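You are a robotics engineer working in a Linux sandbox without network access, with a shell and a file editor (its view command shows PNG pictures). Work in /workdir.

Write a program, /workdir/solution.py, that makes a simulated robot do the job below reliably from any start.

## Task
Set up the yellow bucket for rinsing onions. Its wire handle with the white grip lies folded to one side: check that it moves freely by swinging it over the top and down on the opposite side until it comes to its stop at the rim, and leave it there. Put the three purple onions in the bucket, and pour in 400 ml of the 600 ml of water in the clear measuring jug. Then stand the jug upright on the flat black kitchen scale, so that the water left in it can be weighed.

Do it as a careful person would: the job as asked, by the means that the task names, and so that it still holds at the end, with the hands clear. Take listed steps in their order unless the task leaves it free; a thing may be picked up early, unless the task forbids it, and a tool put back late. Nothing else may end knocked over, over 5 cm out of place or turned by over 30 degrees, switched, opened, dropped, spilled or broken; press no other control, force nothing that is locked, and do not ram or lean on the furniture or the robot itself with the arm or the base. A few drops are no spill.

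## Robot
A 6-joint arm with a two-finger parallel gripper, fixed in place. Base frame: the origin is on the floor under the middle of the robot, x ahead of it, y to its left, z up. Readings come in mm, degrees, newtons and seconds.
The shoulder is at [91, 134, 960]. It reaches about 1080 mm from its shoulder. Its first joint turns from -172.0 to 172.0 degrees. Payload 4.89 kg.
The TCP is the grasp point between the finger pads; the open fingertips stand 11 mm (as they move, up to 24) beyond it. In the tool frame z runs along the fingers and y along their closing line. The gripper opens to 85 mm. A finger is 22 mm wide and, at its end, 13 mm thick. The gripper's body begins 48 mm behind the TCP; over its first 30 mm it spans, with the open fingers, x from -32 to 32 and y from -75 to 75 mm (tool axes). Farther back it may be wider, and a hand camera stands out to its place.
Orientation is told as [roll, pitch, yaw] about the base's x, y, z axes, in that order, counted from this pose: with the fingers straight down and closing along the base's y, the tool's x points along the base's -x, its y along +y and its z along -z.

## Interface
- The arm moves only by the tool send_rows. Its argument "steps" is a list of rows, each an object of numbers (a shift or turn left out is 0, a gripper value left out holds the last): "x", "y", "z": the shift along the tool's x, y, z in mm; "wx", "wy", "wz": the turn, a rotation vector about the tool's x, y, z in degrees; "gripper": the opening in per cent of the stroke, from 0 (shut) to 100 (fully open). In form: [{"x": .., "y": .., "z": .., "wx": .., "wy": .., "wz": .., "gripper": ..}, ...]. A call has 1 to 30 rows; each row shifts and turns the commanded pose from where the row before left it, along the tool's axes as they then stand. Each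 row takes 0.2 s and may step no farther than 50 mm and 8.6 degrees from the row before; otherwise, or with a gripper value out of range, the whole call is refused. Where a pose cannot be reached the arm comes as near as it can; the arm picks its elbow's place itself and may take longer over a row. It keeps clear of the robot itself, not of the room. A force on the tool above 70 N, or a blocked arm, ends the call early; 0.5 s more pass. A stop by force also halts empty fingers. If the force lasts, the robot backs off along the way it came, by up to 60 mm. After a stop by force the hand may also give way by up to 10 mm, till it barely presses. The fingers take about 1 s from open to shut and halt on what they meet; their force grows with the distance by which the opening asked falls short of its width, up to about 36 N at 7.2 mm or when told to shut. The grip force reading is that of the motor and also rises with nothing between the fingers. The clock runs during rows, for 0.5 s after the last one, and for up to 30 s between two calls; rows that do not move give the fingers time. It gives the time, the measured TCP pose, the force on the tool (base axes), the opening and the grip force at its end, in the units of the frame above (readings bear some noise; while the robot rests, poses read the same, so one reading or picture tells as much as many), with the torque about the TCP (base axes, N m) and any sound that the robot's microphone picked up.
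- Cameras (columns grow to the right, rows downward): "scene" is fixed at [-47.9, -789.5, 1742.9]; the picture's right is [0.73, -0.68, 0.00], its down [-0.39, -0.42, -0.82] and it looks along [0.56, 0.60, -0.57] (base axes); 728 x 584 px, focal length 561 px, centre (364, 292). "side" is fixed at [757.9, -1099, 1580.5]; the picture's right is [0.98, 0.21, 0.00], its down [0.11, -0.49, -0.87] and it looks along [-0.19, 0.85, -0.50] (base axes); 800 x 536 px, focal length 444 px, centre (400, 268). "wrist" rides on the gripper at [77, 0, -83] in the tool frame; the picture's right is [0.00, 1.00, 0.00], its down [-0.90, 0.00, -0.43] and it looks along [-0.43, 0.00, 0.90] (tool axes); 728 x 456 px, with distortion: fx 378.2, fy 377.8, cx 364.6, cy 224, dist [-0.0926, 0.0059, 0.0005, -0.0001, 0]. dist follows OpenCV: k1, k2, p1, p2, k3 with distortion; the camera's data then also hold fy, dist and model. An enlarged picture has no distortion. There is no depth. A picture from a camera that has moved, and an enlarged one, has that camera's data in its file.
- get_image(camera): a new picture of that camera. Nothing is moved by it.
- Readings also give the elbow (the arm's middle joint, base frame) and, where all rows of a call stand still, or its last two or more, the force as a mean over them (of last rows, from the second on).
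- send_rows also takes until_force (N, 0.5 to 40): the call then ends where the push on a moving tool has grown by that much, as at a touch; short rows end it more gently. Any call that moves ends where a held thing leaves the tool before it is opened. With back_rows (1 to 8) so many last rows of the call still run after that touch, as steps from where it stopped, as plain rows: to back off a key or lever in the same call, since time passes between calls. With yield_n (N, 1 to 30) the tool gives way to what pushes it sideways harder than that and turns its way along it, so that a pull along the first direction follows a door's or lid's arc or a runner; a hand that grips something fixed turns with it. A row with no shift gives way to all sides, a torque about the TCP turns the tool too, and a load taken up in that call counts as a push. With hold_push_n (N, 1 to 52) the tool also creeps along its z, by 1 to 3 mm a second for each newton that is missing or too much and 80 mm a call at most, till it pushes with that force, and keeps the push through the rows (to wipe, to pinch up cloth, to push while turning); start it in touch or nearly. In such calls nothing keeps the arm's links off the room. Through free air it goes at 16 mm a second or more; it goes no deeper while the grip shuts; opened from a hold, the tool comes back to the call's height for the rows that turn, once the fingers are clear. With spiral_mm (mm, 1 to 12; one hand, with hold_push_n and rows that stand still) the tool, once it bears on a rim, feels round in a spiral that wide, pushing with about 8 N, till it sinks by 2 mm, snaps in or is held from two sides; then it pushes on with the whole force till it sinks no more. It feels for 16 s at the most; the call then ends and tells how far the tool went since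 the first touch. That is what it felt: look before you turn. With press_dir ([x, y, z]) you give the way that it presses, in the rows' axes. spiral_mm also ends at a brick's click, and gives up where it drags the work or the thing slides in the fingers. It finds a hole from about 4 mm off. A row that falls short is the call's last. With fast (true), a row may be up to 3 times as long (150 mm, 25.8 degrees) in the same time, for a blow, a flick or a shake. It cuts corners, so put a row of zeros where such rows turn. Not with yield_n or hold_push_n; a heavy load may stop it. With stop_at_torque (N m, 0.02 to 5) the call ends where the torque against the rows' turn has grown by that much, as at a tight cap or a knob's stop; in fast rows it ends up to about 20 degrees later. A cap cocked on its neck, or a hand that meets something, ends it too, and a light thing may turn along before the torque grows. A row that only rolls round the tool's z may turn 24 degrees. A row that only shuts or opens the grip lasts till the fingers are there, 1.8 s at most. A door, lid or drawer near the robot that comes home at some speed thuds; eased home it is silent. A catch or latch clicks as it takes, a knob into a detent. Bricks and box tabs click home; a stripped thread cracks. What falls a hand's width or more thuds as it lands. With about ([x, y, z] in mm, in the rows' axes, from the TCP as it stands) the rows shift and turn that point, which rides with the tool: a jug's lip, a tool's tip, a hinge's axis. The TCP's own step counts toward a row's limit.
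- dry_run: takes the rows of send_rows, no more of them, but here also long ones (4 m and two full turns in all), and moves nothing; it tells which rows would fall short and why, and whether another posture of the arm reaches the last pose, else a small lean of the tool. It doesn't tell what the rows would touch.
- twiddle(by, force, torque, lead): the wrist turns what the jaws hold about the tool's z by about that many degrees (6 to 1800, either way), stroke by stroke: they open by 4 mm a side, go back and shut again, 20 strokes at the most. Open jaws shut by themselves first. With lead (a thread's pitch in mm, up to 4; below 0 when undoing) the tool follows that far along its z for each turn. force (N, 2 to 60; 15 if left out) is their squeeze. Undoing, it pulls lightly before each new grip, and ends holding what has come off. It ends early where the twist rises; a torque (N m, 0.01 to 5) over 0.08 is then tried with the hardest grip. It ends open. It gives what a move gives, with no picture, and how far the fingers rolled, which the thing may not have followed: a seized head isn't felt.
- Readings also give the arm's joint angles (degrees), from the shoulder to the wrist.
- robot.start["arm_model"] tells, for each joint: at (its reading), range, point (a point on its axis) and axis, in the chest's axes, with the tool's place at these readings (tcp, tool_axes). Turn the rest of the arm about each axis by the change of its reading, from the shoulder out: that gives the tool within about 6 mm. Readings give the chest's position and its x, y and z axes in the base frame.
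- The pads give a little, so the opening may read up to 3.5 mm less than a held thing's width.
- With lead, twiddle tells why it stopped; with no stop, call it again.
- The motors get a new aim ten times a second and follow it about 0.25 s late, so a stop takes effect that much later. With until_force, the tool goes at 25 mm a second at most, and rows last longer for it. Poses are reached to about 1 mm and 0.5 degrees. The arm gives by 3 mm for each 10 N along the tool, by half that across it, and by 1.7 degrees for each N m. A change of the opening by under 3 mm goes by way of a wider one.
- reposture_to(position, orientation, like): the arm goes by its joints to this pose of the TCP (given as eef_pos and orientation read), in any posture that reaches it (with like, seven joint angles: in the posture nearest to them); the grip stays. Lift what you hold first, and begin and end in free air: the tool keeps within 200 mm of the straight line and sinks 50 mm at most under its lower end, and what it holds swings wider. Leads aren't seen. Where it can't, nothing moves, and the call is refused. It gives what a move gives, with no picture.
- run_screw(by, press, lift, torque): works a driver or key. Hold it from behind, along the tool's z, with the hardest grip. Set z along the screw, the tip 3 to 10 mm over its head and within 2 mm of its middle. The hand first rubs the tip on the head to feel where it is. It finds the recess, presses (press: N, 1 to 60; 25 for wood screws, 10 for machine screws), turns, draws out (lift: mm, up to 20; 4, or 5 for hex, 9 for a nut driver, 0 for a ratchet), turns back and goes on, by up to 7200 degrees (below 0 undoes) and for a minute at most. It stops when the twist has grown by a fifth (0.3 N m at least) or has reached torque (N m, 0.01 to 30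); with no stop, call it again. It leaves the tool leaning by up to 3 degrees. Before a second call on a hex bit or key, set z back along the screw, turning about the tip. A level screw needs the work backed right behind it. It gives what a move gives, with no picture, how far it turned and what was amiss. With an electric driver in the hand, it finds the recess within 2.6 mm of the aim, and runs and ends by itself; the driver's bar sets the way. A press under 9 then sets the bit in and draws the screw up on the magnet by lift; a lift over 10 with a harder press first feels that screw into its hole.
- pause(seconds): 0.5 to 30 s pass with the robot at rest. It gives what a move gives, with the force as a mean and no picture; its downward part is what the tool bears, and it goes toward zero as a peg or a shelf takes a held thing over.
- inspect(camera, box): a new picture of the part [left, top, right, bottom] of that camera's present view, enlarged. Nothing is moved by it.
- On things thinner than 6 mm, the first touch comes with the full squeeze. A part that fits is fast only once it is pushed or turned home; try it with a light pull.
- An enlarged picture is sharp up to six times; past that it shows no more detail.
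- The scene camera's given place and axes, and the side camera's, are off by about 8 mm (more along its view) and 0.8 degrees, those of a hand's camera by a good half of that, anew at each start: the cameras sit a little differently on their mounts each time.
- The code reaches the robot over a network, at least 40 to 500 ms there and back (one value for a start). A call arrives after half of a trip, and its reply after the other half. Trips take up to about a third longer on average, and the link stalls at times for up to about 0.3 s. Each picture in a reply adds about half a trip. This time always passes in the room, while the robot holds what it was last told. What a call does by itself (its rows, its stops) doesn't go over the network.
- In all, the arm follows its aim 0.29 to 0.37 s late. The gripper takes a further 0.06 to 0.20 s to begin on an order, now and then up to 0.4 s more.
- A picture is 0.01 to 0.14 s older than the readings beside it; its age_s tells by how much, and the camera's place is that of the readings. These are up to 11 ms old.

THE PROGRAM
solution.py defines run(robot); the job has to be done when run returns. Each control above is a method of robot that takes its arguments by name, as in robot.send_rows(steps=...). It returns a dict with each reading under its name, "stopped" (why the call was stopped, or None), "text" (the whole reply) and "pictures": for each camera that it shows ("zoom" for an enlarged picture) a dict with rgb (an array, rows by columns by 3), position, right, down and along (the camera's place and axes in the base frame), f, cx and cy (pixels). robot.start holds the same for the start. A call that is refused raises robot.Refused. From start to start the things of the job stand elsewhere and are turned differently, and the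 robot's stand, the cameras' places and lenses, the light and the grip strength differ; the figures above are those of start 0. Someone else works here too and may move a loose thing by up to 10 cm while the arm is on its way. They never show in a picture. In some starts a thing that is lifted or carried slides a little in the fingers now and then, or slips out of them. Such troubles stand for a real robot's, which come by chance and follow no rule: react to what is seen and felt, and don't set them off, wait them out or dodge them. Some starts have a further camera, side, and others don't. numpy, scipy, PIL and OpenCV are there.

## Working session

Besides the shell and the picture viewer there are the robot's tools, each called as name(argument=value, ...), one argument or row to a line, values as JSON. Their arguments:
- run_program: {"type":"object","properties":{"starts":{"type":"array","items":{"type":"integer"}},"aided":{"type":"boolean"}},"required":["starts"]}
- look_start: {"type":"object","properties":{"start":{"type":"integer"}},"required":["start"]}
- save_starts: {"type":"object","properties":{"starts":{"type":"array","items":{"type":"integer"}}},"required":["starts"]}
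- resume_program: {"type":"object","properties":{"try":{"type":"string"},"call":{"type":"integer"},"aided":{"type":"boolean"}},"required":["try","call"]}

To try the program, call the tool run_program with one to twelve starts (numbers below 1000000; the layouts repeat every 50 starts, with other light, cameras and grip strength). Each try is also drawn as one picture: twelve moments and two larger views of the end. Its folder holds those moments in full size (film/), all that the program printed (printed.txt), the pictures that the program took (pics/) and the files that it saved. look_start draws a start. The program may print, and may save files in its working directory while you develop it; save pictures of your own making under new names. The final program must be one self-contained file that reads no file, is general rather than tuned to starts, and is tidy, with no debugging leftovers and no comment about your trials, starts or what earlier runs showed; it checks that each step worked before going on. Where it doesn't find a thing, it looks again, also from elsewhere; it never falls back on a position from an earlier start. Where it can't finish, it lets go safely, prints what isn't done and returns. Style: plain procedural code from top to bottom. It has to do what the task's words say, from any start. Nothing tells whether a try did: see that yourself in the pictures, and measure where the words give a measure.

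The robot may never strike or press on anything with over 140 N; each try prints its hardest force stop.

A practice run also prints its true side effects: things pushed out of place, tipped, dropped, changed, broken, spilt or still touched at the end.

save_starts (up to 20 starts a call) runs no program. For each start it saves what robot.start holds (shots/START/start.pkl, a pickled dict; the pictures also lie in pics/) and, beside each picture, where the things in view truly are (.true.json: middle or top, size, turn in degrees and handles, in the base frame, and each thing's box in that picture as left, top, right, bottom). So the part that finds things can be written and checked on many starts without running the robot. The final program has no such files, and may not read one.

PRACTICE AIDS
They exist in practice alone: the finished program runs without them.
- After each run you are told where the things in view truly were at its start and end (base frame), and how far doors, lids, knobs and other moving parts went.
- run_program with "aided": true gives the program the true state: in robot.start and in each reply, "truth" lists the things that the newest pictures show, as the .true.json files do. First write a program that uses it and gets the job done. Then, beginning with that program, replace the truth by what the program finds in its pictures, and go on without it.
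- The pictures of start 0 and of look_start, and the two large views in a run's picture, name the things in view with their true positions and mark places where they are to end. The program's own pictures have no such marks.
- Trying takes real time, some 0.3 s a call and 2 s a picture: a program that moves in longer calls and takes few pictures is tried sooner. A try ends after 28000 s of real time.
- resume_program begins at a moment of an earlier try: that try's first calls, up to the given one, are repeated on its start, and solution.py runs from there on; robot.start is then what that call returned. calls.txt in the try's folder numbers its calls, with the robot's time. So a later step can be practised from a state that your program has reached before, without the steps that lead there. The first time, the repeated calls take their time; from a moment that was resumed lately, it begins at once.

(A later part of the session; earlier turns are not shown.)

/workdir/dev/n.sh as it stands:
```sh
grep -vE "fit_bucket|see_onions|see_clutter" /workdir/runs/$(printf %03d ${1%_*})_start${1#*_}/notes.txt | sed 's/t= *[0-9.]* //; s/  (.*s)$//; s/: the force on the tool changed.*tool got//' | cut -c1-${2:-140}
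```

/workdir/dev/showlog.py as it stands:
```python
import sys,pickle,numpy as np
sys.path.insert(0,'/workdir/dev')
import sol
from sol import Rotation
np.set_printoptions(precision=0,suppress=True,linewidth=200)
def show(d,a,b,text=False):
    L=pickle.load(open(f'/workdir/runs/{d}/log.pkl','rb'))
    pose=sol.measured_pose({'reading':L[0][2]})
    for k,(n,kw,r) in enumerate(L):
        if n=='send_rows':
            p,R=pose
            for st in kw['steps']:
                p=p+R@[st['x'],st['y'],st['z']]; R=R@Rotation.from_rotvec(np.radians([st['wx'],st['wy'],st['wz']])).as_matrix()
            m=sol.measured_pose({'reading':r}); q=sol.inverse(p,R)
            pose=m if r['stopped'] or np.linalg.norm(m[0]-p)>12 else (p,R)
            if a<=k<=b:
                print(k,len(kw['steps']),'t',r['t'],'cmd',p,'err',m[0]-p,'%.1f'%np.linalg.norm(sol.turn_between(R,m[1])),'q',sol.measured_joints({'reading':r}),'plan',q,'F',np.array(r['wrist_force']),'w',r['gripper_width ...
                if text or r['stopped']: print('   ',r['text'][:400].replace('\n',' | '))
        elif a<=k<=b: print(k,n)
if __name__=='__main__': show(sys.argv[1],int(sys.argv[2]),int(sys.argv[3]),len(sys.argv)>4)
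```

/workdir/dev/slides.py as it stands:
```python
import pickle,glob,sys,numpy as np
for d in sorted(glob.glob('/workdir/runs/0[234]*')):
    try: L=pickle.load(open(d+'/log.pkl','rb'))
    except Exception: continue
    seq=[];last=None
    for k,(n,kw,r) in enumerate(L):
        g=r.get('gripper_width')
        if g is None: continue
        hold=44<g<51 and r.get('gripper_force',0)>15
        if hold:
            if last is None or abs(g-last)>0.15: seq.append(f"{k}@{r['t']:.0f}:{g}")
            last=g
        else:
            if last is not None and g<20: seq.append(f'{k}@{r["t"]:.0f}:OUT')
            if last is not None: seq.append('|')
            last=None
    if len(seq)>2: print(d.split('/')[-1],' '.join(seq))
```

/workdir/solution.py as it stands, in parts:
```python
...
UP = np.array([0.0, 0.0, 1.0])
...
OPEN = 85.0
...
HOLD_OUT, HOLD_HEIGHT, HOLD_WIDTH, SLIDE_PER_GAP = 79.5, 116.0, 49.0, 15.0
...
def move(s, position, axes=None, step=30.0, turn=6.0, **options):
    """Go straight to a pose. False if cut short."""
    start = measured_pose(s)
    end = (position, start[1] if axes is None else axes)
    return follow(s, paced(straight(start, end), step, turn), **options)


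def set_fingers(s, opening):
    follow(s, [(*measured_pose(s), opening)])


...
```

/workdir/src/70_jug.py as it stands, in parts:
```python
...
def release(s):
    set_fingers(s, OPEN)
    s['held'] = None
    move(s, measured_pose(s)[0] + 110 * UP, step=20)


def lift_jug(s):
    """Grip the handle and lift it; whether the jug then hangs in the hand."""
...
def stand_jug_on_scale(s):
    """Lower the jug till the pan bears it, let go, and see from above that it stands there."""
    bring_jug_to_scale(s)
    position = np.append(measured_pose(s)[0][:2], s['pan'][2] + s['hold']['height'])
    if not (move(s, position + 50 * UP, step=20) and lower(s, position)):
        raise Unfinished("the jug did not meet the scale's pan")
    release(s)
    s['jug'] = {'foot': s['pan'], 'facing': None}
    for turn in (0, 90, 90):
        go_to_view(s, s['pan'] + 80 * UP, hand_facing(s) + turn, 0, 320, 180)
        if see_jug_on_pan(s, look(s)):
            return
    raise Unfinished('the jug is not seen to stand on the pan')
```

```bash
cd /workdir; python3 dev/slides.py | grep 044; sh dev/n.sh 44_3 | tail -22; python3 dev/showlog.py 044_start3 176 187 | cut -c1-260
```

```text
044_start10 115@305:48.4 116@308:47.8 119@319:48.6 120@323:47.9 | 124@331:48.6 |
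044_start19 115@292:48.1 | 124@320:48.9 125@323:48.5 165@487:47.8 |
044_start27 116@311:48.5 | 125@339:49.2 138@395:48.8 143@406:49.3 |
044_start3 115@298:48.4 139@389:47.2 142@414:46.5 167@518:46.0 169@522:46.3 171@526:46.0 185@597:OUT |
044_start36 115@318:48.3 160@516:48.0 | 166@532:49.3 |
044_start44 117@318:48.0 | 167@529:48.7 |
 128 SLOW pause 1 34s
 129 SLOW pause 1 35s
 130 SLOW pause 1 38s
 131 SLOW send_rows 7 35s
 133 load -> 566.8
 139 SLOW send_rows 7 33s
 141 SLOW pause 20 30s
 141 load -> 417.9
 149 SLOW pause 20 26s
 149 load -> 420.0
 157 SLOW pause 20 29s
 157 load -> 422.0
 165 SLOW pause 20 28s
 165 load -> 412.8
 173 SLOW pause 20 28s
 173 load -> 380.2
 181 SLOW pause 20 26s
 181 load -> 372.1
 185 SLOW send_rows 30 33s
 185 STOP stopped in row 23: the held thing left the tool; the commanded pose is now the measured one at [651.7, -253.3, 1322.5] gap 4.5
 186 SLOW pause 0.5 83s
 187 SLOW send_rows 1 28s
176 pause
177 pause
178 pause
179 7 t 559.6 cmd [ 656.  254. 1379.] err [ 0. -1.  2.] 0.5 q [ 12.  -2.  85. 140.  92.  91.] plan [ 12.  -1.  85. 139.  92.  91.] F [ 0. -0. -4.] w 46.0 None
180 pause
181 pause
182 8 t 584.6 cmd [ 694.  261. 1387.] err [ 0. -2.  2.] 0.4 q [ 11.  12.  56. 104.  91.  91.] plan [ 11.  12.  56. 104.  91.  91.] F [-1.  0. -4.] w 46.0 None
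183 2 t 585.9 cmd [ 699.  262. 1387.] err [ 0. -1.  2.] 0.4 q [11. 14. 52. 99. 90. 91.] plan [11. 14. 51. 99. 91. 91.] F [-1.  0. -4.] w 46.0 None
184 14 t 589.8 cmd [ 621.  217. 1339.] err [ 1. -1.  3.] 0.5 q [ 8. 28. 22. 48. 90. 88.] plan [ 8. 27. 24. 48. 90. 88.] F [-0. -0. -4.] w 46.0 None
185 30 t 596.9 cmd [ 656. -359. 1235.] err [ -5. 106.  87.] 3.3 q [-35.  32.  18.  50.  90.  66.] plan [-42.  33.  32.  64.  91.  63.] F [-1. -1.  1.] w 4.5 stopped in row 23: the held thing left the tool; the commanded pose is now the measured one
    t: 596.9 | eef_pos: [651.7, -253.3, 1322.5] | orientation: [-0.8, -0.1, -101.2] | wrist_force: [-0.7, -1.0, 0.6] | wrist_torque: [0.07, -0.12, 0.0] | gripper_width: 4.5 | gripper_force: 0.8 | joint angles: [-34.9, 32.5, 0.0, 18.4, 50.3, 90.4, 66.2] | elbow
186 pause
187 1 t 600.4 cmd [ 652. -253. 1322.] err [ 2.  2. -1.] 0.2 q [-35.  33.  18.  50.  90.  66.] plan [-35.  33.  18.  50.  90.  66.] F [-0. -1.  1.] w 85.3 None
```

View /workdir/runs/044_start3/film.png

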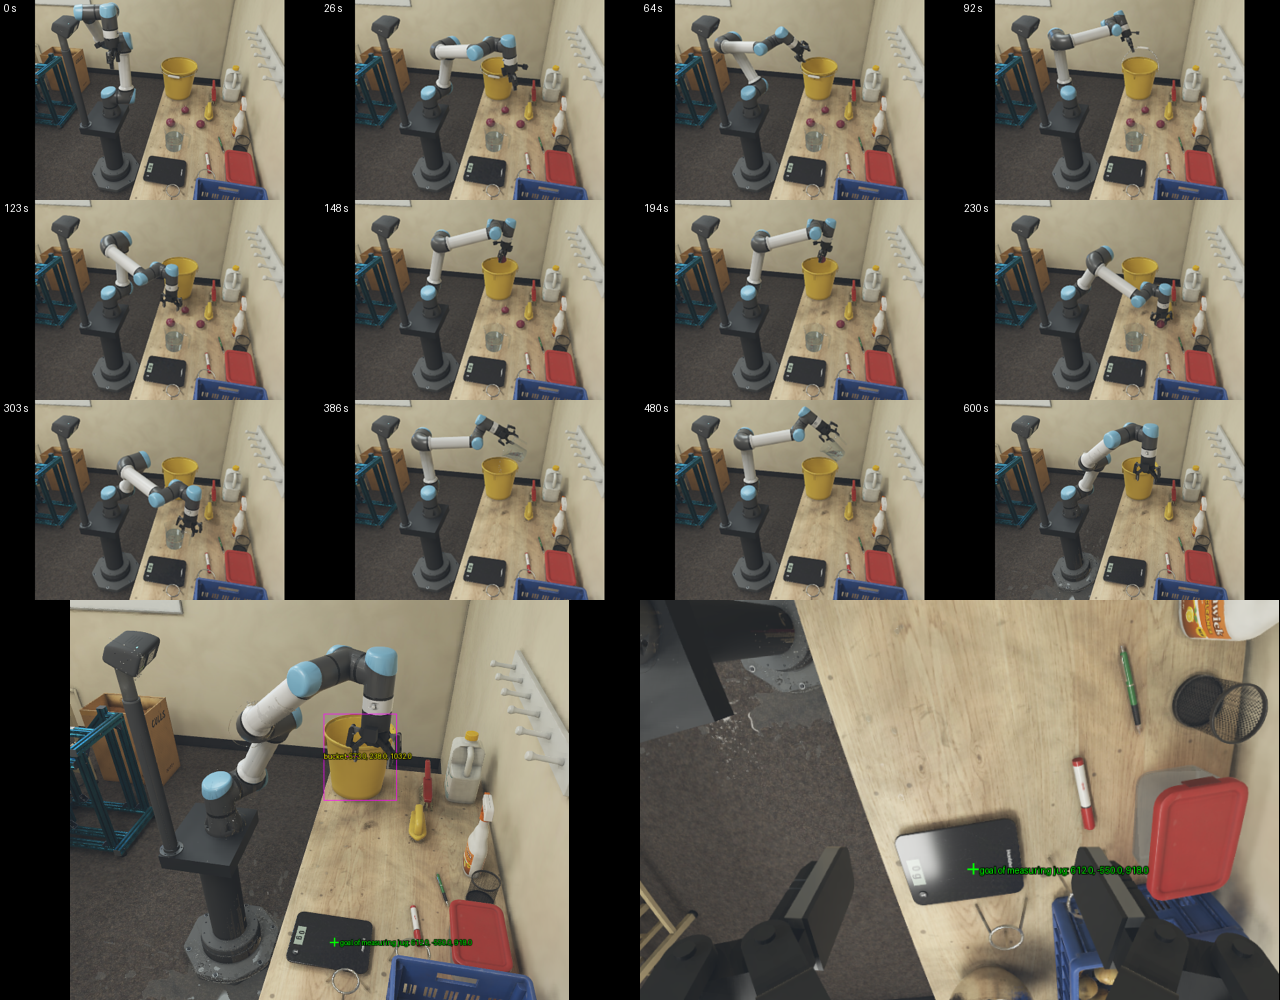

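```bash
cd /workdir && python3 - <<'EOF'
p='src/70_jug.py'; t=open(p).read()
t=t.replace("s['pan'][2] + s['hold']['height'])\n    if not (move(s, position + 50 * UP, step=20)","s['pan'][2] + HOLD_HEIGHT)\n    if not (move(s, position + 70 * UP, step=20)")
t=t.replace("""        set_fingers(s, OPEN)
        if lift_jug(s):
            return
""","""        set_fingers(s, OPEN)
        s['held'] = None
        if lift_jug(s):
            return
""")
open(p,'w').write(t)
EOF
sed -n 104,156p src/70_jug.py; sed -n 238,262p src/70_jug.py; sh build.sh final; wc -l solution.py; grep -n "open(\|pickle\|truth\|print(" solution.py; cp solution.py dev/final_045.py; cat dev/ends.py; cat src/35_bench.py
```

```text
    move(s, measured_pose(s)[0] + 110 * UP, step=20)


def lift_jug(s):
    """Grip the handle and lift it; whether the jug then hangs in the hand."""
    position = s['taken_at'][0]
    if not move(s, position, step=20, until_force=3):
        return False
    set_fingers(s, 0)
    s['hold']['gap'] = finger_gap(s)
    return (holds_jug(s) and move(s, position + 25 * UP, step=5) and load(s, 2) > 250
            and rise(s, 300) and holds_jug(s))


def take_jug(s):
    """Come down on the jug's handle, looking again at each stage, and lift the jug."""
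    for _ in range(6):
        find_jug(s)
        s['hold'] = plan_hold(s)
        position, axes = s['taken_at'] = standing_pose(s['jug']['foot'], s['jug']['facing'] + 180, s['hold'])
        if not (travel(s, position + s['hold']['hover'] * UP, axes) and jug_in_place(s)
                and move(s, position + 65 * UP, step=20, until_force=3) and jug_in_place(s)):
            continue
        if lift_jug(s) and s['hold']['height'] < HOLD_HEIGHT + 12:
            s['jug'] = None
            return
        if holds_jug(s):
            lower(s, position)
        release(s)
    raise Unfinished('the jug could not be taken')


def grip_jug_anew(s):
    """Stand the jug where it was taken, and grip its handle lower down again."""
    position, axes = s['taken_at']
    if travel(s, position + 90 * UP, axes, step=25, turn=4) and holds_jug(s) and lower(s, position):
        set_fingers(s, OPEN)
        s['held'] = None
        if lift_jug(s):
            return
    raise Unfinished('the jug slid in the fingers and could not be gripped anew')


def carry_jug(s, position, axes):
    """Carry the jug to a pose, with a new grip if it has slid far in the fingers."""
    if s['hold']['height'] > HOLD_HEIGHT + 22:
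        grip_jug_anew(s)
    if not (travel(s, position, axes, step=25, turn=4) and holds_jug(s)):
        raise Unfinished('the jug slipped or was stopped on its way')


def sight_past_jug(s, see, position, axes):
    """What `see` finds as the hand turns at a pose. The held jug hides a part of each view."""
            carry_jug(s, above, axes)
            return
        s['pan'], s['display'] = pan, display
    raise Unfinished('the scale does not stay in its place')


def stand_jug_on_scale(s):
    """Lower the jug till the pan bears it, let go, and see from above that it stands there."""
    bring_jug_to_scale(s)
    position = np.append(measured_pose(s)[0][:2], s['pan'][2] + HOLD_HEIGHT)
    if not (move(s, position + 70 * UP, step=20) and lower(s, position)):
        raise Unfinished("the jug did not meet the scale's pan")
    release(s)
    s['jug'] = {'foot': s['pan'], 'facing': None}
    for turn in (0, 90, 90):
        go_to_view(s, s['pan'] + 80 * UP, hand_facing(s) + turn, 0, 320, 180)
        if see_jug_on_pan(s, look(s)):
            return
    raise Unfinished('the jug is not seen to stand on the pan')
1546 solution.py
1540:        print(f'The job is done; {poured:.0f} ml were poured.')
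1542:        print(f"Not done: {', '.join(undone)}. Why: {trouble}.")
1546:            print(f'The hand could not let go. Why: {trouble}.')
import sys,glob; sys.path.insert(0,'/workdir'); sys.path.insert(0,'/workdir/dev')
import cv2,numpy as np
ims=[]
for d in sorted(glob.glob('/workdir/runs/%03d_*'%int(sys.argv[1]))):
    im=cv2.imread(sorted(glob.glob(d+'/pics/*wrist.png'))[-1])[0:330,130:600].copy()
    cv2.putText(im,d.split('start')[1],(5,25),0,0.9,(0,0,255),2); ims.append(im)
while len(ims)%4: ims.append(ims[0]*0)
cv2.imwrite('/workdir/m.png',np.vstack([np.hstack(ims[i:i+4]) for i in range(0,len(ims),4)]))


# ---------------------------------------------------------------- the bench

def level_grid(middle, half, step, height):
    """Points of a level square, as an array of rows (along y) by columns (along x) by 3."""
    x, y = np.meshgrid(*(np.arange(m - h, m + h + 1e-6, step) for m, h in zip(middle[:2], half)))
    return np.dstack([x, y, np.full(x.shape, height)])


def tints(rgb, wood):
    """How much redder, and how much yellower, than the bench's wood each pixel is."""
    logs = np.log(np.asarray(rgb, np.float32) + 4) - np.log(wood + 4).astype(np.float32)
    return logs[..., 0] - logs[..., 1], logs[..., 1] - logs[..., 2]


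def is_wood(rgb, wood):
    red, yellow = tints(rgb, wood)
    return (red > -0.045) & (red < 0.16) & (yellow > -0.06) & (yellow < 0.2) & (rgb[..., 1] > 0.45 * wood[1])


def wood_colour(views):
    """The commonest bright colour in the middle of the bench; it is the white balance for all that follows."""
    points = level_grid(BENCH_MIDDLE, 0.6 * BENCH_HALF, 4.0, BASE[2] - 60)
    pixels = np.vstack([sample(view['rgb'], project(view, points))[in_sight(view, points)] for view in views]).astype(float)
    pixels = pixels[pixels[:, 1] > 0.6 * np.percentile(pixels[:, 1], 75)]
    return np.median(pixels[np.hypot(*tints(pixels, np.median(pixels, axis=0))) < 0.15], axis=0)


def grain(view, points, wood):
    """The wood's grain as the view shows it at points of a grid, and where wood is shown."""
    rgb = sample(view['rgb'], project(view, points))
    shade = np.log(rgb.sum(axis=2, dtype=np.float32) + 10)
    shown = is_wood(cv2.blur(rgb, (5, 5)), wood).astype(np.uint8)
    shown = cv2.morphologyEx(shown, cv2.MORPH_CLOSE, np.ones((13, 13)))
    return cv2.GaussianBlur(shade, (0, 0), 1.2) - cv2.GaussianBlur(shade, (0, 0), 6), shown


def peak_offset(before, top, after):
    return 0.5 * (before - after) / (before + after - 2 * top - 1e-9)


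def grain_matches(views, wood, height, reach):
    """Rows (view, other view, pixel, other pixel) for patches of grain that two views share."""
    points, half = level_grid(BENCH_MIDDLE, BENCH_HALF, 1.0, height), 16
    grains = [grain(view, points, wood) for view in views]
    edge, matches = half + reach + 1, []
    for i, j in itertools.combinations(range(len(views)), 2):
        shared = cv2.erode(grains[i][1] & grains[j][1], np.ones((45, 45)))
        shared[:edge] = shared[-edge:] = shared[:, :edge] = shared[:, -edge:] = 0
        corners = cv2.goodFeaturesToTrack(grains[i][0], 60, 0.005, 22, mask=shared, blockSize=11)
        for u, v in [] if corners is None else corners[:, 0].astype(int):
            patch = grains[i][0][v - half:v + half + 1, u - half:u + half + 1]
            area = grains[j][0][v - edge + 1:v + edge, u - edge + 1:u + edge]
            scores = cv2.matchTemplate(area, patch, cv2.TM_CCOEFF_NORMED)
            _, top, _, (a, b) = cv2.minMaxLoc(scores)
            if top > 0.75 and 0 < a < 2 * reach and 0 < b < 2 * reach:
                shift = [a - reach + peak_offset(*scores[b, a - 1:a + 2]),
                         b - reach + peak_offset(*scores[b - 1:b + 2, a]), 0]
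                matches.append([i, j, *project(views[i], points[v, u]), *project(views[j], points[v, u] + shift)])
    return np.array(matches).reshape(-1, 6)


def calibrate(s, views):
    """Find the bench's height and how the camera sits on its mount. False if too little is seen."""
    s['wood'] = wood_colour(views)
    pictures = [view['raw'] for view in views]
    guess = np.append(np.zeros(6), BASE[2] - 60)

    def misses(values, matches):
        ends = np.zeros((2, len(matches), 3))
        for number, picture in enumerate(pictures):
            view = mounted(picture, values[:6])
            for end in (0, 1):
                rows = matches[:, end] == number
                ends[end, rows] = on_level(view, matches[rows, 2 + 2 * end:4 + 2 * end], values[6])
        return np.append((ends[0] - ends[1])[:, :2], (values - guess) / [5, 5, 5, 0.5, 0.5, 0.5, 20])

    values = guess
    for reach in (30, 6):
        matches = grain_matches([mounted(p, values[:6]) for p in pictures], s['wood'], values[6], reach)
        if len(matches) < 25:
            return False
        for spread in (5, 0.5):
            values = least_squares(misses, values, loss='cauchy', f_scale=spread, args=(matches,)).x
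    s['mount'], s['bench'] = values[:6], values[6]
    return np.median(np.abs(misses(values, matches))) < 0.8
```

run_program(
  starts=[400,403,407,411,414,419,422,426,431,437,444,448],
)

```text
start 400: the program ran to its end; ended at 478 s after 167 calls; force stops 0; side effects: none; picture: runs/045_start400/film.png
truly, at the start (base frame, mm): bucket handle middle [752.0, 172.0, 1138.0], turned to -93.0 degrees (shut 93.0, open -93.0); red onion middle [769.0, -133.0, 932.0], turned -38.0 degrees; bucket middle [619.0, 173.0, 1032.0], turned -90.0 degrees; red onion middle [775.0, -32.0, 931.0], turned 8.0 degrees; red onion middle [851.0, -309.0, 926.0], turned 114.0 degrees; measuring jug middle [583.0, -273.0, 972.0], turned 48.0 degrees; kitchen scale pan top [662.0, -600.0, 918.0], turned -90.0 degrees
truly, at the end (base frame, mm): bucket handle middle [482.0, 177.0, 1138.0], turned to 93.0 degrees (shut 93.0, open -93.0); red onion middle [575.0, 112.0, 928.0], turned -52.0 degrees; bucket middle [615.0, 175.0, 1032.0], turned -91.0 degrees; red onion middle [636.0, 205.0, 934.0], turned 6.0 degrees; red onion middle [579.0, 194.0, 932.0], turned -159.0 degrees; measuring jug middle [652.0, -582.0, 990.0], turned 133.0 degrees; kitchen scale pan top [662.0, -600.0, 918.0], turned -90.0 degrees; kitchen scale middle [644.0, -600.0, 909.0], turned -90.0 degrees; large sizing ring middle [860.0, -664.0, 949.0], turned 0.0 degrees; small sizing ring middle [705.0, -759.0, 936.0], turned 0.0 degrees; kitchen scale tare button middle [558.0, -655.0, 919.0], slid to -0.0 (shut 0.0, open 2.0); marker pen middle [874.0, -500.0, 909.0], turned -82.0 degrees; lid middle [1024.0, -570.0, 996.0], turned -90.0 degrees; onion middle [866.0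, -824.0, 941.0], turned 0.0 degrees
truly, parts that move: bucket handle turns from 93 (shut) to -93 (open) degrees: -93 at the start, -93 to 93 on the way, 93 at the end; spray bottle trigger turns from 0 (shut) to 20 (open) degrees: -0 at the start, -0 to -0 on the way, -0 at the end; left packing bench drawer slides from 0 (shut) to 415 (open) mm: 0 at the start, 0 to 0 on the way, 0 at the end; kitchen scale tare button slides from 0 (shut) to 2 (open) mm: -0 at the start, -0 to -0 on the way, -0 at the end; right packing bench drawer slides from 0 (shut) to 415 (open) mm: 0 at the start, 0 to 0 on the way, 0 at the end
The job is done; 393 ml were poured.

start 403: the program ran to its end; ended at 524 s after 171 calls; force stops 0; side effects: none; picture: runs/045_start403/film.png
truly, at the start (base frame, mm): bucket handle middle [549.0, 105.0, 1138.0], turned to -93.0 degrees (shut 93.0, open -93.0); red onion middle [567.0, -171.0, 932.0], turned -12.0 degrees; bucket middle [569.0, 236.0, 1032.0], turned 171.0 degrees; red onion middle [653.0, -12.0, 931.0], turned -102.0 degrees; red onion middle [770.0, -146.0, 926.0], turned 165.0 degrees; measuring jug middle [629.0, -359.0, 972.0], turned -13.0 degrees; kitchen scale pan top [612.0, -550.0, 918.0], turned -90.0 degrees
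truly, at the end (base frame, mm): bucket handle middle [593.0, 370.0, 1138.0], turned to 93.0 degrees (shut 93.0, open -93.0); red onion middle [581.0, 227.0, 936.0], turned 72.0 degrees; bucket middle [572.0, 239.0, 1032.0], turned 171.0 degrees; red onion middle [641.0, 204.0, 934.0], turned -39.0 degrees; red onion middle [595.0, 313.0, 931.0], turned 123.0 degrees; measuring jug middle [601.0, -532.0, 990.0], turned 134.0 degrees; kitchen scale pan top [612.0, -550.0, 918.0], turned -90.0 degrees; kitchen scale middle [594.0, -550.0, 909.0], turned -90.0 degrees; large sizing ring middle [810.0, -614.0, 949.0], turned 0.0 degrees; small sizing ring middle [655.0, -709.0, 936.0], turned 0.0 degrees; kitchen scale tare button middle [508.0, -605.0, 919.0], slid to -0.0 (shut 0.0, open 2.0); marker pen middle [824.0, -450.0, 909.0], turned -82.0 degrees; lid middle [974.0, -520.0, 996.0], turned -90.0 degrees; onion middle [816.0, -774.0, 941.0], turned 0.0 degrees; onion middle [882.0, -730.0, 944.0], turned 0.0 degrees; sample box middle [974.0, -520.0, 949.0], turned -90.0 degrees
truly, parts that move: bucket handle turns from 93 (shut) to -93 (open) degrees: -93 at the start, -93 to 93 on the way, 93 at the end; spray bottle trigger turns from 0 (shut) to 20 (open) degrees: -0 at the start, -0 to -0 on the way, -0 at the end; kitchen scale tare button slides from 0 (shut) to 2 (open) mm: -0 at the start, -0 to -0 on the way, -0 at the end
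The job is done; 401 ml were poured.

start 407: the program ran to its end; ended at 470 s after 162 calls; force stops 0; side effects: none; picture: runs/045_start407/film.png
truly, at the start (base frame, mm): bucket handle middle [680.0, 37.0, 1138.0], turned to -93.0 degrees (shut 93.0, open -93.0); red onion middle [568.0, -21.0, 932.0], turned -1.0 degrees; bucket middle [680.0, 170.0, 1032.0], turned -180.0 degrees; red onion middle [712.0, -23.0, 931.0], turned 126.0 degrees; red onion middle [850.0, -150.0, 926.0], turned -76.0 degrees; measuring jug middle [624.0, -269.0, 972.0], turned 87.0 degrees; kitchen scale pan top [662.0, -550.0, 918.0], turned -90.0 degrees
truly, at the end (base frame, mm): bucket handle middle [685.0, 307.0, 1138.0], turned to 93.0 degrees (shut 93.0, open -93.0); red onion middle [700.0, 153.0, 936.0], turned 16.0 degrees; bucket middle [683.0, 175.0, 1032.0], turned 179.0 degrees; red onion middle [649.0, 195.0, 935.0], turned -172.0 degrees; red onion middle [619.0, 148.0, 930.0], turned -37.0 degrees; measuring jug middle [650.0, -536.0, 990.0], turned 137.0 degrees; kitchen scale pan top [662.0, -550.0, 918.0], turned -90.0 degrees; kitchen scale middle [644.0, -550.0, 909.0], turned -90.0 degrees; large sizing ring middle [860.0, -614.0, 949.0], turned 0.0 degrees; small sizing ring middle [705.0, -709.0, 936.0], turned 0.0 degrees; kitchen scale tare button middle [558.0, -605.0, 919.0], slid to -0.0 (shut 0.0, open 2.0); marker pen middle [874.0, -450.0, 909.0], turned -82.0 degrees; lid middle [1024.0, -520.0, 996.0], turned -90.0 degrees; onion middle [866.0, -774.0, 941.0], turned 0.0 degrees; onion middle [932.0, -730.0, 944.0], turned 0.0 degrees; sample box middle [1024.0, -520.0, 949.0], turned -90.0 degrees
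truly, parts that move: bucket handle turns from 93 (shut) to -93 (open) degrees: -93 at the start, -93 to 93 on the way, 93 at the end; kitchen scale tare button slides from 0 (shut) to 2 (open) mm: -0 at the start, -0 to -0 on the way, -0 at the end; spray bottle trigger turns from 0 (shut) to 20 (open) degrees: -0 at the start, -0 to -0 on the way, -0 at the end
The job is done; 393 ml were poured.

start 411: the program ran to its end; ended at 502 s after 177 calls; force stops 0; side effects: none; picture: runs/045_start411/film.png
truly, at the start (base frame, mm): bucket handle middle [567.0, 373.0, 1138.0], turned to -93.0 degrees (shut 93.0, open -93.0); red onion middle [674.0, -61.0, 932.0], turned -57.0 degrees; bucket middle [594.0, 243.0, 1032.0], turned 12.0 degrees; red onion middle [455.0, -156.0, 931.0], turned -3.0 degrees; red onion middle [778.0, -174.0, 926.0], turned 18.0 degrees; measuring jug middle [592.0, -342.0, 972.0], turned 160.0 degrees; kitchen scale pan top [562.0, -550.0, 918.0], turned -90.0 degrees
truly, at the end (base frame, mm): bucket handle middle [626.0, 111.0, 1138.0], turned to 93.0 degrees (shut 93.0, open -93.0); red onion middle [608.0, 251.0, 936.0], turned -34.0 degrees; bucket middle [597.0, 240.0, 1032.0], turned 12.0 degrees; red onion middle [554.0, 287.0, 934.0], turned 77.0 degrees; red onion middle [541.0, 224.0, 931.0], turned 143.0 degrees; measuring jug middle [549.0, -535.0, 990.0], turned 131.0 degrees; kitchen scale pan top [562.0, -550.0, 918.0], turned -90.0 degrees; large sizing ring middle [760.0, -614.0, 949.0], turned 0.0 degrees; kitchen scale middle [544.0, -550.0, 909.0], turned -90.0 degrees; small sizing ring middle [605.0, -709.0, 936.0], turned 0.0 degrees; kitchen scale tare button middle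 [458.0, -605.0, 919.0], slid to -0.0 (shut 0.0, open 2.0); marker pen middle [774.0, -450.0, 909.0], turned -82.0 degrees; lid middle [924.0, -520.0, 996.0], turned -90.0 degrees; onion middle [766.0, -774.0, 941.0], turned 0.0 degrees; onion middle [832.0, -730.0, 944.0], turned 0.0 degrees; sample box middle [924.0, -520.0, 949.0], turned -90.0 degrees
truly, parts that move: bucket handle turns from 93 (shut) to -93 (open) degrees: -93 at the start, -93 to 93 on the way, 93 at the end; spray bottle trigger turns from 0 (shut) to 20 (open) degrees: -0 at the start, -0 to -0 on the way, -0 at the end; kitchen scale tare button slides from 0 (shut) to 2 (open) mm: -0 at the start, -0 to -0 on the way, -0 at the end
The job is done; 402 ml were poured.

start 414: the program ran to its end; ended at 554 s after 179 calls; force stops 0; side effects: none; picture: runs/045_start414/film.png
truly, at the start (base frame, mm): bucket handle middle [754.0, 209.0, 1138.0], turned to -93.0 degrees (shut 93.0, open -93.0); red onion middle [489.0, -142.0, 932.0], turned 89.0 degrees; bucket middle [621.0, 208.0, 1032.0], turned -90.0 degrees; red onion middle [535.0, 11.0, 931.0], turned 108.0 degrees; red onion middle [668.0, -177.0, 926.0], turned 25.0 degrees; measuring jug middle [673.0, -337.0, 972.0], turned -155.0 degrees; kitchen scale pan top [612.0, -550.0, 918.0], turned -90.0 degrees
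truly, at the end (base frame, mm): bucket handle middle [486.0, 213.0, 1138.0], turned to 93.0 degrees (shut 93.0, open -93.0); red onion middle [616.0, 210.0, 936.0], turned 128.0 degrees; bucket middle [618.0, 212.0, 1032.0], turned -90.0 degrees; red onion middle [666.0, 266.0, 927.0], turned 124.0 degrees; red onion middle [675.0, 207.0, 930.0], turned 91.0 degrees; measuring jug middle [602.0, -536.0, 990.0], turned 136.0 degrees; kitchen scale pan top [612.0, -550.0, 918.0], turned -90.0 degrees; kitchen scale middle [594.0, -550.0, 909.0], turned -90.0 degrees; large sizing ring middle [810.0, -614.0, 949.0], turned 0.0 degrees; small sizing ring middle [655.0, -709.0, 936.0], turned 0.0 degrees; kitchen scale tare button middle [508.0, -605.0, 919.0], slid to -0.0 (shut 0.0, open 2.0); marker pen middle [824.0, -450.0, 909.0], turned -82.0 degrees; lid middle [974.0, -520.0, 996.0], turned -90.0 degrees; onion middle [816.0, -774.0, 941.0], turned 0.0 degrees; onion middle [882.0, -730.0, 944.0], turned 0.0 degrees; sample box middle [974.0, -520.0, 949.0], turned -90.0 degrees
truly, parts that move: bucket handle turns from 93 (shut) to -93 (open) degrees: -93 at the start, -93 to 93 on the way, 93 at the end; spray bottle trigger turns from 0 (shut) to 20 (open) degrees: -0 at the start, -0 to -0 on the way, -0 at the end; kitchen scale tare button slides from 0 (shut) to 2 (open) mm: -0 at the start, -0 to -0 on the way, -0 at the end; left packing bench drawer slides from 0 (shut) to 415 (open) mm: 0 at the start, 0 to 0 on the way, 0 at the end; right packing bench drawer slides from 0 (shut) to 415 (open) mm: 0 at the start, 0 to 0 on the way, 0 at the end
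The job is done; 399 ml were poured.

start 419: the program ran to its end; ended at 469 s after 163 calls; force stops 0; side effects: none; picture: runs/045_start419/film.png
truly, at the start (base frame, mm): bucket handle middle [585.0, 18.0, 1138.0], turned to -93.0 degrees (shut 93.0, open -93.0); red onion middle [572.0, -209.0, 932.0], turned 150.0 degrees; bucket middle [561.0, 148.0, 1032.0], turned -170.0 degrees; red onion middle [701.0, -186.0, 931.0], turned -171.0 degrees; red onion middle [766.0, -342.0, 926.0], turned 65.0 degrees; measuring jug middle [520.0, -367.0, 972.0], turned 76.0 degrees; kitchen scale pan top [612.0, -600.0, 918.0], turned -90.0 degrees
truly, at the end (base frame, mm): bucket handle middle [541.0, 283.0, 1138.0], turned to 93.0 degrees (shut 93.0, open -93.0); red onion middle [535.0, 121.0, 936.0], turned 147.0 degrees; bucket middle [563.0, 153.0, 1032.0], turned -170.0 degrees; red onion middle [623.0, 200.0, 932.0], turned 69.0 degrees; red onion middle [623.0, 148.0, 929.0], turned 144.0 degrees; measuring jug middle [603.0, -584.0, 990.0], turned 132.0 degrees; kitchen scale pan top [612.0, -600.0, 918.0], turned -90.0 degrees; kitchen scale middle [594.0, -600.0, 909.0], turned -90.0 degrees; large sizing ring middle [810.0, -664.0, 949.0], turned 0.0 degrees; small sizing ring middle [655.0, -759.0, 936.0], turned 0.0 degrees; kitchen scale tare button middle [508.0, -655.0, 919.0], slid to -0.0 (shut 0.0, open 2.0); marker pen middle [824.0, -500.0, 909.0], turned -82.0 degrees; lid middle [974.0, -570.0, 996.0], turned -90.0 degrees; onion middle [816.0, -824.0, 941.0], turned 0.0 degrees; onion middle [882.0, -780.0, 944.0], turned 0.0 degrees; sample box middle [974.0, -570.0, 949.0], turned -90.0 degrees
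truly, parts that move: bucket handle turns from 93 (shut) to -93 (open) degrees: -93 at the start, -93 to 93 on the way, 93 at the end; spray bottle trigger turns from 0 (shut) to 20 (open) degrees: -0 at the start, -0 to -0 on the way, -0 at the end; left packing bench drawer slides from 0 (shut) to 415 (open) mm: 0 at the start, 0 to 0 on the way, 0 at the end; kitchen scale tare button slides from 0 (shut) to 2 (open) mm: -0 at the start, -0 to -0 on the way, -0 at the end; right packing bench drawer slides from 0 (shut) to 415 (open) mm: 0 at the start, 0 to 0 on the way, 0 at the end
The job is done; 398 ml were poured.

start 422: the program ran to its end; ended at 560 s after 179 calls; force stops 0; side effects: none; picture: runs/045_start422/film.png
truly, at the start (base frame, mm): bucket handle middle [583.0, 136.0, 1138.0], turned to -93.0 degrees (shut 93.0, open -93.0); red onion middle [428.0, -173.0, 932.0], turned -121.0 degrees; bucket middle [535.0, 260.0, 1032.0], turned -159.0 degrees; red onion middle [542.0, -85.0, 931.0], turned -89.0 degrees; red onion middle [895.0, -4.0, 926.0], turned 84.0 degrees; measuring jug middle [632.0, -287.0, 972.0], turned -67.0 degrees; kitchen scale pan top [562.0, -500.0, 918.0], turned -90.0 degrees
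truly, at the end (base frame, mm): bucket handle middle [489.0, 387.0, 1138.0], turned to 93.0 degrees (shut 93.0, open -93.0); red onion middle [499.0, 234.0, 936.0], turned -105.0 degrees; bucket middle [535.0, 263.0, 1032.0], turned -159.0 degrees; red onion middle [590.0, 311.0, 931.0], turned -51.0 degrees; red onion middle [558.0, 267.0, 929.0], turned 131.0 degrees; measuring jug middle [545.0, -489.0, 990.0], turned 143.0 degrees; kitchen scale pan top [562.0, -500.0, 918.0], turned -90.0 degrees; large sizing ring middle [760.0, -564.0, 949.0], turned 0.0 degrees; kitchen scale middle [544.0, -500.0, 909.0], turned -90.0 degrees; small sizing ring middle [605.0, -659.0, 936.0], turned 0.0 degrees; kitchen scale tare button middle [458.0, -555.0, 919.0], slid to -0.0 (shut 0.0, open 2.0); marker pen middle [774.0, -400.0, 909.0], turned -82.0 degrees; lid middle [924.0, -470.0, 996.0], turned -90.0 degrees; onion middle [766.0, -724.0, 941.0], turned 0.0 degrees; onion middle [832.0, -680.0, 944.0], turned 0.0 degrees; sample box middle [924.0, -470.0, 949.0], turned -90.0 degrees
truly, parts that move: bucket handle turns from 93 (shut) to -93 (open) degrees: -93 at the start, -93 to 93 on the way, 93 at the end; kitchen scale tare button slides from 0 (shut) to 2 (open) mm: -0 at the start, -0 to -0 on the way, -0 at the end; spray bottle trigger turns from 0 (shut) to 20 (open) degrees: -0 at the start, -0 to -0 on the way, -0 at the end; left packing bench drawer slides from 0 (shut) to 415 (open) mm: 0 at the start, 0 to 0 on the way, 0 at the end; right packing bench drawer slides from 0 (shut) to 415 (open) mm: 0 at the start, 0 to 0 on the way, 0 at the end
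The job is done; 405 ml were poured.

start 426: the program ran to its end; ended at 499 s after 170 calls; force stops 0; side effects: none; picture: runs/045_start426/film.png
truly, at the start (base frame, mm): bucket handle middle [669.0, 83.0, 1138.0], turned to -93.0 degrees (shut 93.0, open -93.0); red onion middle [535.0, -162.0, 932.0], turned 61.0 degrees; bucket middle [650.0, 214.0, 1032.0], turned -172.0 degrees; red onion middle [761.0, -12.0, 931.0], turned -28.0 degrees; red onion middle [838.0, -287.0, 926.0], turned -34.0 degrees; measuring jug middle [652.0, -321.0, 972.0], turned -20.0 degrees; kitchen scale pan top [662.0, -550.0, 918.0], turned -90.0 degrees
truly, at the end (base frame, mm): bucket handle middle [635.0, 347.0, 1138.0], turned to 93.0 degrees (shut 93.0, open -93.0); red onion middle [668.0, 207.0, 936.0], turned 129.0 degrees; bucket middle [653.0, 215.0, 1032.0], turned -172.0 degrees; red onion middle [731.0, 210.0, 934.0], turned -22.0 degrees; red onion middle [704.0, 263.0, 929.0], turned -98.0 degrees; measuring jug middle [646.0, -532.0, 990.0], turned 137.0 degrees; kitchen scale pan top [662.0, -550.0, 918.0], turned -90.0 degrees; kitchen scale middle [644.0, -550.0, 909.0], turned -90.0 degrees; large sizing ring middle [860.0, -614.0, 949.0], turned 0.0 degrees; small sizing ring middle [705.0, -709.0, 936.0], turned 0.0 degrees; kitchen scale tare button middle [558.0, -605.0, 919.0], slid to -0.0 (shut 0.0, open 2.0); marker pen middle [874.0, -450.0, 909.0], turned -82.0 degrees; lid middle [1024.0, -520.0, 996.0], turned -90.0 degrees; onion middle [866.0, -774.0, 941.0], turned 0.0 degrees; onion middle [932.0, -730.0, 944.0], turned 0.0 degrees; sample box middle [1024.0, -520.0, 949.0], turned -90.0 degrees
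truly, parts that move: bucket handle turns from 93 (shut) to -93 (open) degrees: -93 at the start, -93 to 93 on the way, 93 at the end; kitchen scale tare button slides from 0 (shut) to 2 (open) mm: -0 at the start, -0 to -0 on the way, -0 at the end; spray bottle trigger turns from 0 (shut) to 20 (open) degrees: -0 at the start, -0 to -0 on the way, -0 at the end
The job is done; 398 ml were poured.

start 431: the program ran to its end; ended at 492 s after 168 calls; force stops 0; side effects: none; picture: runs/045_start431/film.png
truly, at the start (base frame, mm): bucket handle middle [786.0, 205.0, 1138.0], turned to -93.0 degrees (shut 93.0, open -93.0); red onion middle [554.0, -113.0, 932.0], turned 147.0 degrees; bucket middle [654.0, 195.0, 1032.0], turned -86.0 degrees; red onion middle [825.0, -246.0, 931.0], turned 8.0 degrees; red onion middle [931.0, -99.0, 926.0], turned -152.0 degrees; measuring jug middle [579.0, -301.0, 972.0], turned -171.0 degrees; kitchen scale pan top [612.0, -600.0, 918.0], turned -90.0 degrees
truly, at the end (base frame, mm): bucket handle middle [519.0, 188.0, 1138.0], turned to 93.0 degrees (shut 93.0, open -93.0); red onion middle [683.0, 193.0, 936.0], turned -167.0 degrees; bucket middle [652.0, 197.0, 1032.0], turned -86.0 degrees; red onion middle [587.0, 213.0, 926.0], turned 140.0 degrees; red onion middle [630.0, 160.0, 929.0], turned -106.0 degrees; measuring jug middle [598.0, -585.0, 990.0], turned 133.0 degrees; kitchen scale pan top [612.0, -600.0, 918.0], turned -90.0 degrees; kitchen scale middle [594.0, -600.0, 909.0], turned -90.0 degrees; large sizing ring middle [810.0, -664.0, 949.0], turned 0.0 degrees; small sizing ring middle [655.0, -759.0, 936.0], turned 0.0 degrees; kitchen scale tare button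 middle [508.0, -655.0, 919.0], slid to -0.0 (shut 0.0, open 2.0); marker pen middle [824.0, -500.0, 909.0], turned -82.0 degrees; lid middle [974.0, -570.0, 996.0], turned -90.0 degrees; onion middle [816.0, -824.0, 941.0], turned 0.0 degrees; onion middle [882.0, -780.0, 944.0], turned 0.0 degrees; sample box middle [974.0, -570.0, 949.0], turned -90.0 degrees
truly, parts that move: bucket handle turns from 93 (shut) to -93 (open) degrees: -93 at the start, -93 to 93 on the way, 93 at the end; spray bottle trigger turns from 0 (shut) to 20 (open) degrees: -0 at the start, -0 to -0 on the way, -0 at the end; left packing bench drawer slides from 0 (shut) to 415 (open) mm: 0 at the start, 0 to 0 on the way, 0 at the end; kitchen scale tare button slides from 0 (shut) to 2 (open) mm: -0 at the start, -0 to -0 on the way, -0 at the end
The job is done; 393 ml were poured.

start 437: the program ran to its end; ended at 407 s after 180 calls; force stops 0; side effects: none; picture: runs/045_start437/film.png
truly, at the start (base frame, mm): bucket handle middle [699.0, 236.0, 1138.0], turned to -93.0 degrees (shut 93.0, open -93.0); red onion middle [518.0, -120.0, 932.0], turned 20.0 degrees; bucket middle [578.0, 181.0, 1032.0], turned -65.0 degrees; red onion middle [638.0, -144.0, 931.0], turned -163.0 degrees; red onion middle [798.0, -286.0, 926.0], turned -128.0 degrees; measuring jug middle [680.0, -301.0, 972.0], turned -92.0 degrees; kitchen scale pan top [612.0, -550.0, 918.0], turned -90.0 degrees
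truly, at the end (base frame, mm): bucket handle middle [456.0, 122.0, 1138.0], turned to 93.0 degrees (shut 93.0, open -93.0); red onion middle [582.0, 187.0, 936.0], turned 66.0 degrees; bucket middle [576.0, 178.0, 1032.0], turned -65.0 degrees; red onion middle [627.0, 140.0, 933.0], turned -133.0 degrees; red onion middle [798.0, -286.0, 926.0], turned -128.0 degrees; measuring jug middle [680.0, -300.0, 972.0], turned -93.0 degrees; kitchen scale pan top [612.0, -550.0, 918.0], turned -90.0 degrees; spray bottle trigger middle [1004.0, -133.0, 1125.0], turned to -0.0 degrees (shut 0.0, open 20.0); spray bottle middle [1004.0, -170.0, 1035.0], turned -90.0 degrees; pen middle [904.0, -290.0, 905.0], turned -78.0 degrees; marker pen middle [824.0, -450.0, 909.0], turned -82.0 degrees; scrubbing brush middle [824.0, -17.0, 942.0], turned -90.0 degrees; pen pot middle [1014.0, -320.0, 949.0], turned -90.0 degrees; lid middle [974.0, -520.0, 996.0], turned -90.0 degrees; large sizing ring middle [810.0, -614.0, 949.0], turned 0.0 degrees
truly, parts that move: bucket handle turns from 93 (shut) to -93 (open) degrees: -93 at the start, -93 to 93 on the way, 93 at the end; kitchen scale tare button slides from 0 (shut) to 2 (open) mm: -0 at the start, -0 to -0 on the way, -0 at the end; spray bottle trigger turns from 0 (shut) to 20 (open) degrees: -0 at the start, -0 to -0 on the way, -0 at the end; left packing bench drawer slides from 0 (shut) to 415 (open) mm: 0 at the start, 0 to 0 on the way, 0 at the end
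Not done: put the onions in the bucket, pour the water, stand the jug on the scale. Why: an onion could not be taken.

start 444: the program ran to its end; ended at 640 s after 222 calls; force stops 0; side effects: none; picture: runs/045_start444/film.png
truly, at the start (base frame, mm): bucket handle middle [776.0, 297.0, 1138.0], turned to -93.0 degrees (shut 93.0, open -93.0); red onion middle [573.0, -120.0, 932.0], turned -125.0 degrees; bucket middle [651.0, 253.0, 1032.0], turned -71.0 degrees; red onion middle [780.0, -232.0, 931.0], turned -167.0 degrees; red onion middle [878.0, -334.0, 926.0], turned -7.0 degrees; measuring jug middle [548.0, -285.0, 972.0], turned 88.0 degrees; kitchen scale pan top [662.0, -550.0, 918.0], turned -90.0 degrees
truly, at the end (base frame, mm): bucket handle middle [496.0, 221.0, 1138.0], turned to 93.0 degrees (shut 93.0, open -93.0); red onion middle [634.0, 259.0, 936.0], turned -91.0 degrees; bucket middle [623.0, 259.0, 1032.0], turned -74.0 degrees; red onion middle [552.0, 263.0, 927.0], turned -43.0 degrees; red onion middle [595.0, 325.0, 928.0], turned 64.0 degrees; measuring jug middle [645.0, -537.0, 990.0], turned 133.0 degrees; kitchen scale pan top [662.0, -550.0, 918.0], turned -90.0 degrees; kitchen scale middle [644.0, -550.0, 909.0], turned -90.0 degrees; large sizing ring middle [860.0, -614.0, 949.0], turned 0.0 degrees; small sizing ring middle [705.0, -709.0, 936.0], turned 0.0 degrees; kitchen scale tare button middle [558.0, -605.0, 919.0], slid to -0.0 (shut 0.0, open 2.0); marker pen middle [874.0, -450.0, 909.0], turned -82.0 degrees; lid middle [1024.0, -520.0, 996.0], turned -90.0 degrees; onion middle [866.0, -774.0, 941.0], turned 0.0 degrees; onion middle [932.0, -730.0, 944.0], turned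 0.0 degrees
truly, parts that move: bucket handle turns from 93 (shut) to -93 (open) degrees: -93 at the start, -93 to 93 on the way, 93 at the end; kitchen scale tare button slides from 0 (shut) to 2 (open) mm: -0 at the start, -0 to -0 on the way, -0 at the end; spray bottle trigger turns from 0 (shut) to 20 (open) degrees: -0 at the start, -0 to -0 on the way, -0 at the end; left packing bench drawer slides from 0 (shut) to 415 (open) mm: 0 at the start, 0 to 0 on the way, 0 at the end
The job is done; 402 ml were poured.

start 448: the program ran to its end; ended at 475 s after 171 calls; force stops 0; side effects: none; picture: runs/045_start448/film.png
truly, at the start (base frame, mm): bucket handle middle [467.0, 114.0, 1138.0], turned to -93.0 degrees (shut 93.0, open -93.0); red onion middle [573.0, -122.0, 932.0], turned 43.0 degrees; bucket middle [600.0, 117.0, 1032.0], turned 91.0 degrees; red onion middle [788.0, -118.0, 931.0], turned -54.0 degrees; red onion middle [970.0, -3.0, 926.0], turned -9.0 degrees; measuring jug middle [655.0, -295.0, 972.0], turned 39.0 degrees; kitchen scale pan top [662.0, -550.0, 918.0], turned -90.0 degrees
truly, at the end (base frame, mm): bucket handle middle [732.0, 130.0, 1138.0], turned to 93.0 degrees (shut 93.0, open -93.0); red onion middle [574.0, 155.0, 936.0], turned 105.0 degrees; bucket middle [599.0, 126.0, 1032.0], turned 92.0 degrees; red onion middle [533.0, 85.0, 927.0], turned -66.0 degrees; red onion middle [631.0, 136.0, 931.0], turned 177.0 degrees; measuring jug middle [649.0, -536.0, 990.0], turned 134.0 degrees; kitchen scale pan top [662.0, -550.0, 918.0], turned -90.0 degrees; kitchen scale middle [644.0, -550.0, 909.0], turned -90.0 degrees; large sizing ring middle [860.0, -614.0, 949.0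], turned 0.0 degrees; small sizing ring middle [705.0, -709.0, 936.0], turned 0.0 degrees; kitchen scale tare button middle [558.0, -605.0, 919.0], slid to -0.0 (shut 0.0, open 2.0); marker pen middle [874.0, -450.0, 909.0], turned -82.0 degrees; lid middle [1024.0, -520.0, 996.0], turned -90.0 degrees; onion middle [866.0, -774.0, 941.0], turned 0.0 degrees; onion middle [932.0, -730.0, 944.0], turned 0.0 degrees; sample box middle [1024.0, -520.0, 949.0], turned -90.0 degrees
truly, parts that move: bucket handle turns from 93 (shut) to -93 (open) degrees: -93 at the start, -93 to 93 on the way, 93 at the end; kitchen scale tare button slides from 0 (shut) to 2 (open) mm: -0 at the start, -0 to -0 on the way, -0 at the end; spray bottle trigger turns from 0 (shut) to 20 (open) degrees: -0 at the start, -0 to -0 on the way, -0 at the end; left packing bench drawer slides from 0 (shut) to 415 (open) mm: 0 at the start, 0 to 0 on the way, 0 at the end; right packing bench drawer slides from 0 (shut) to 415 (open) mm: 0 at the start, 0 to 0 on the way, 0 at the end
The job is done; 397 ml were poured.
```

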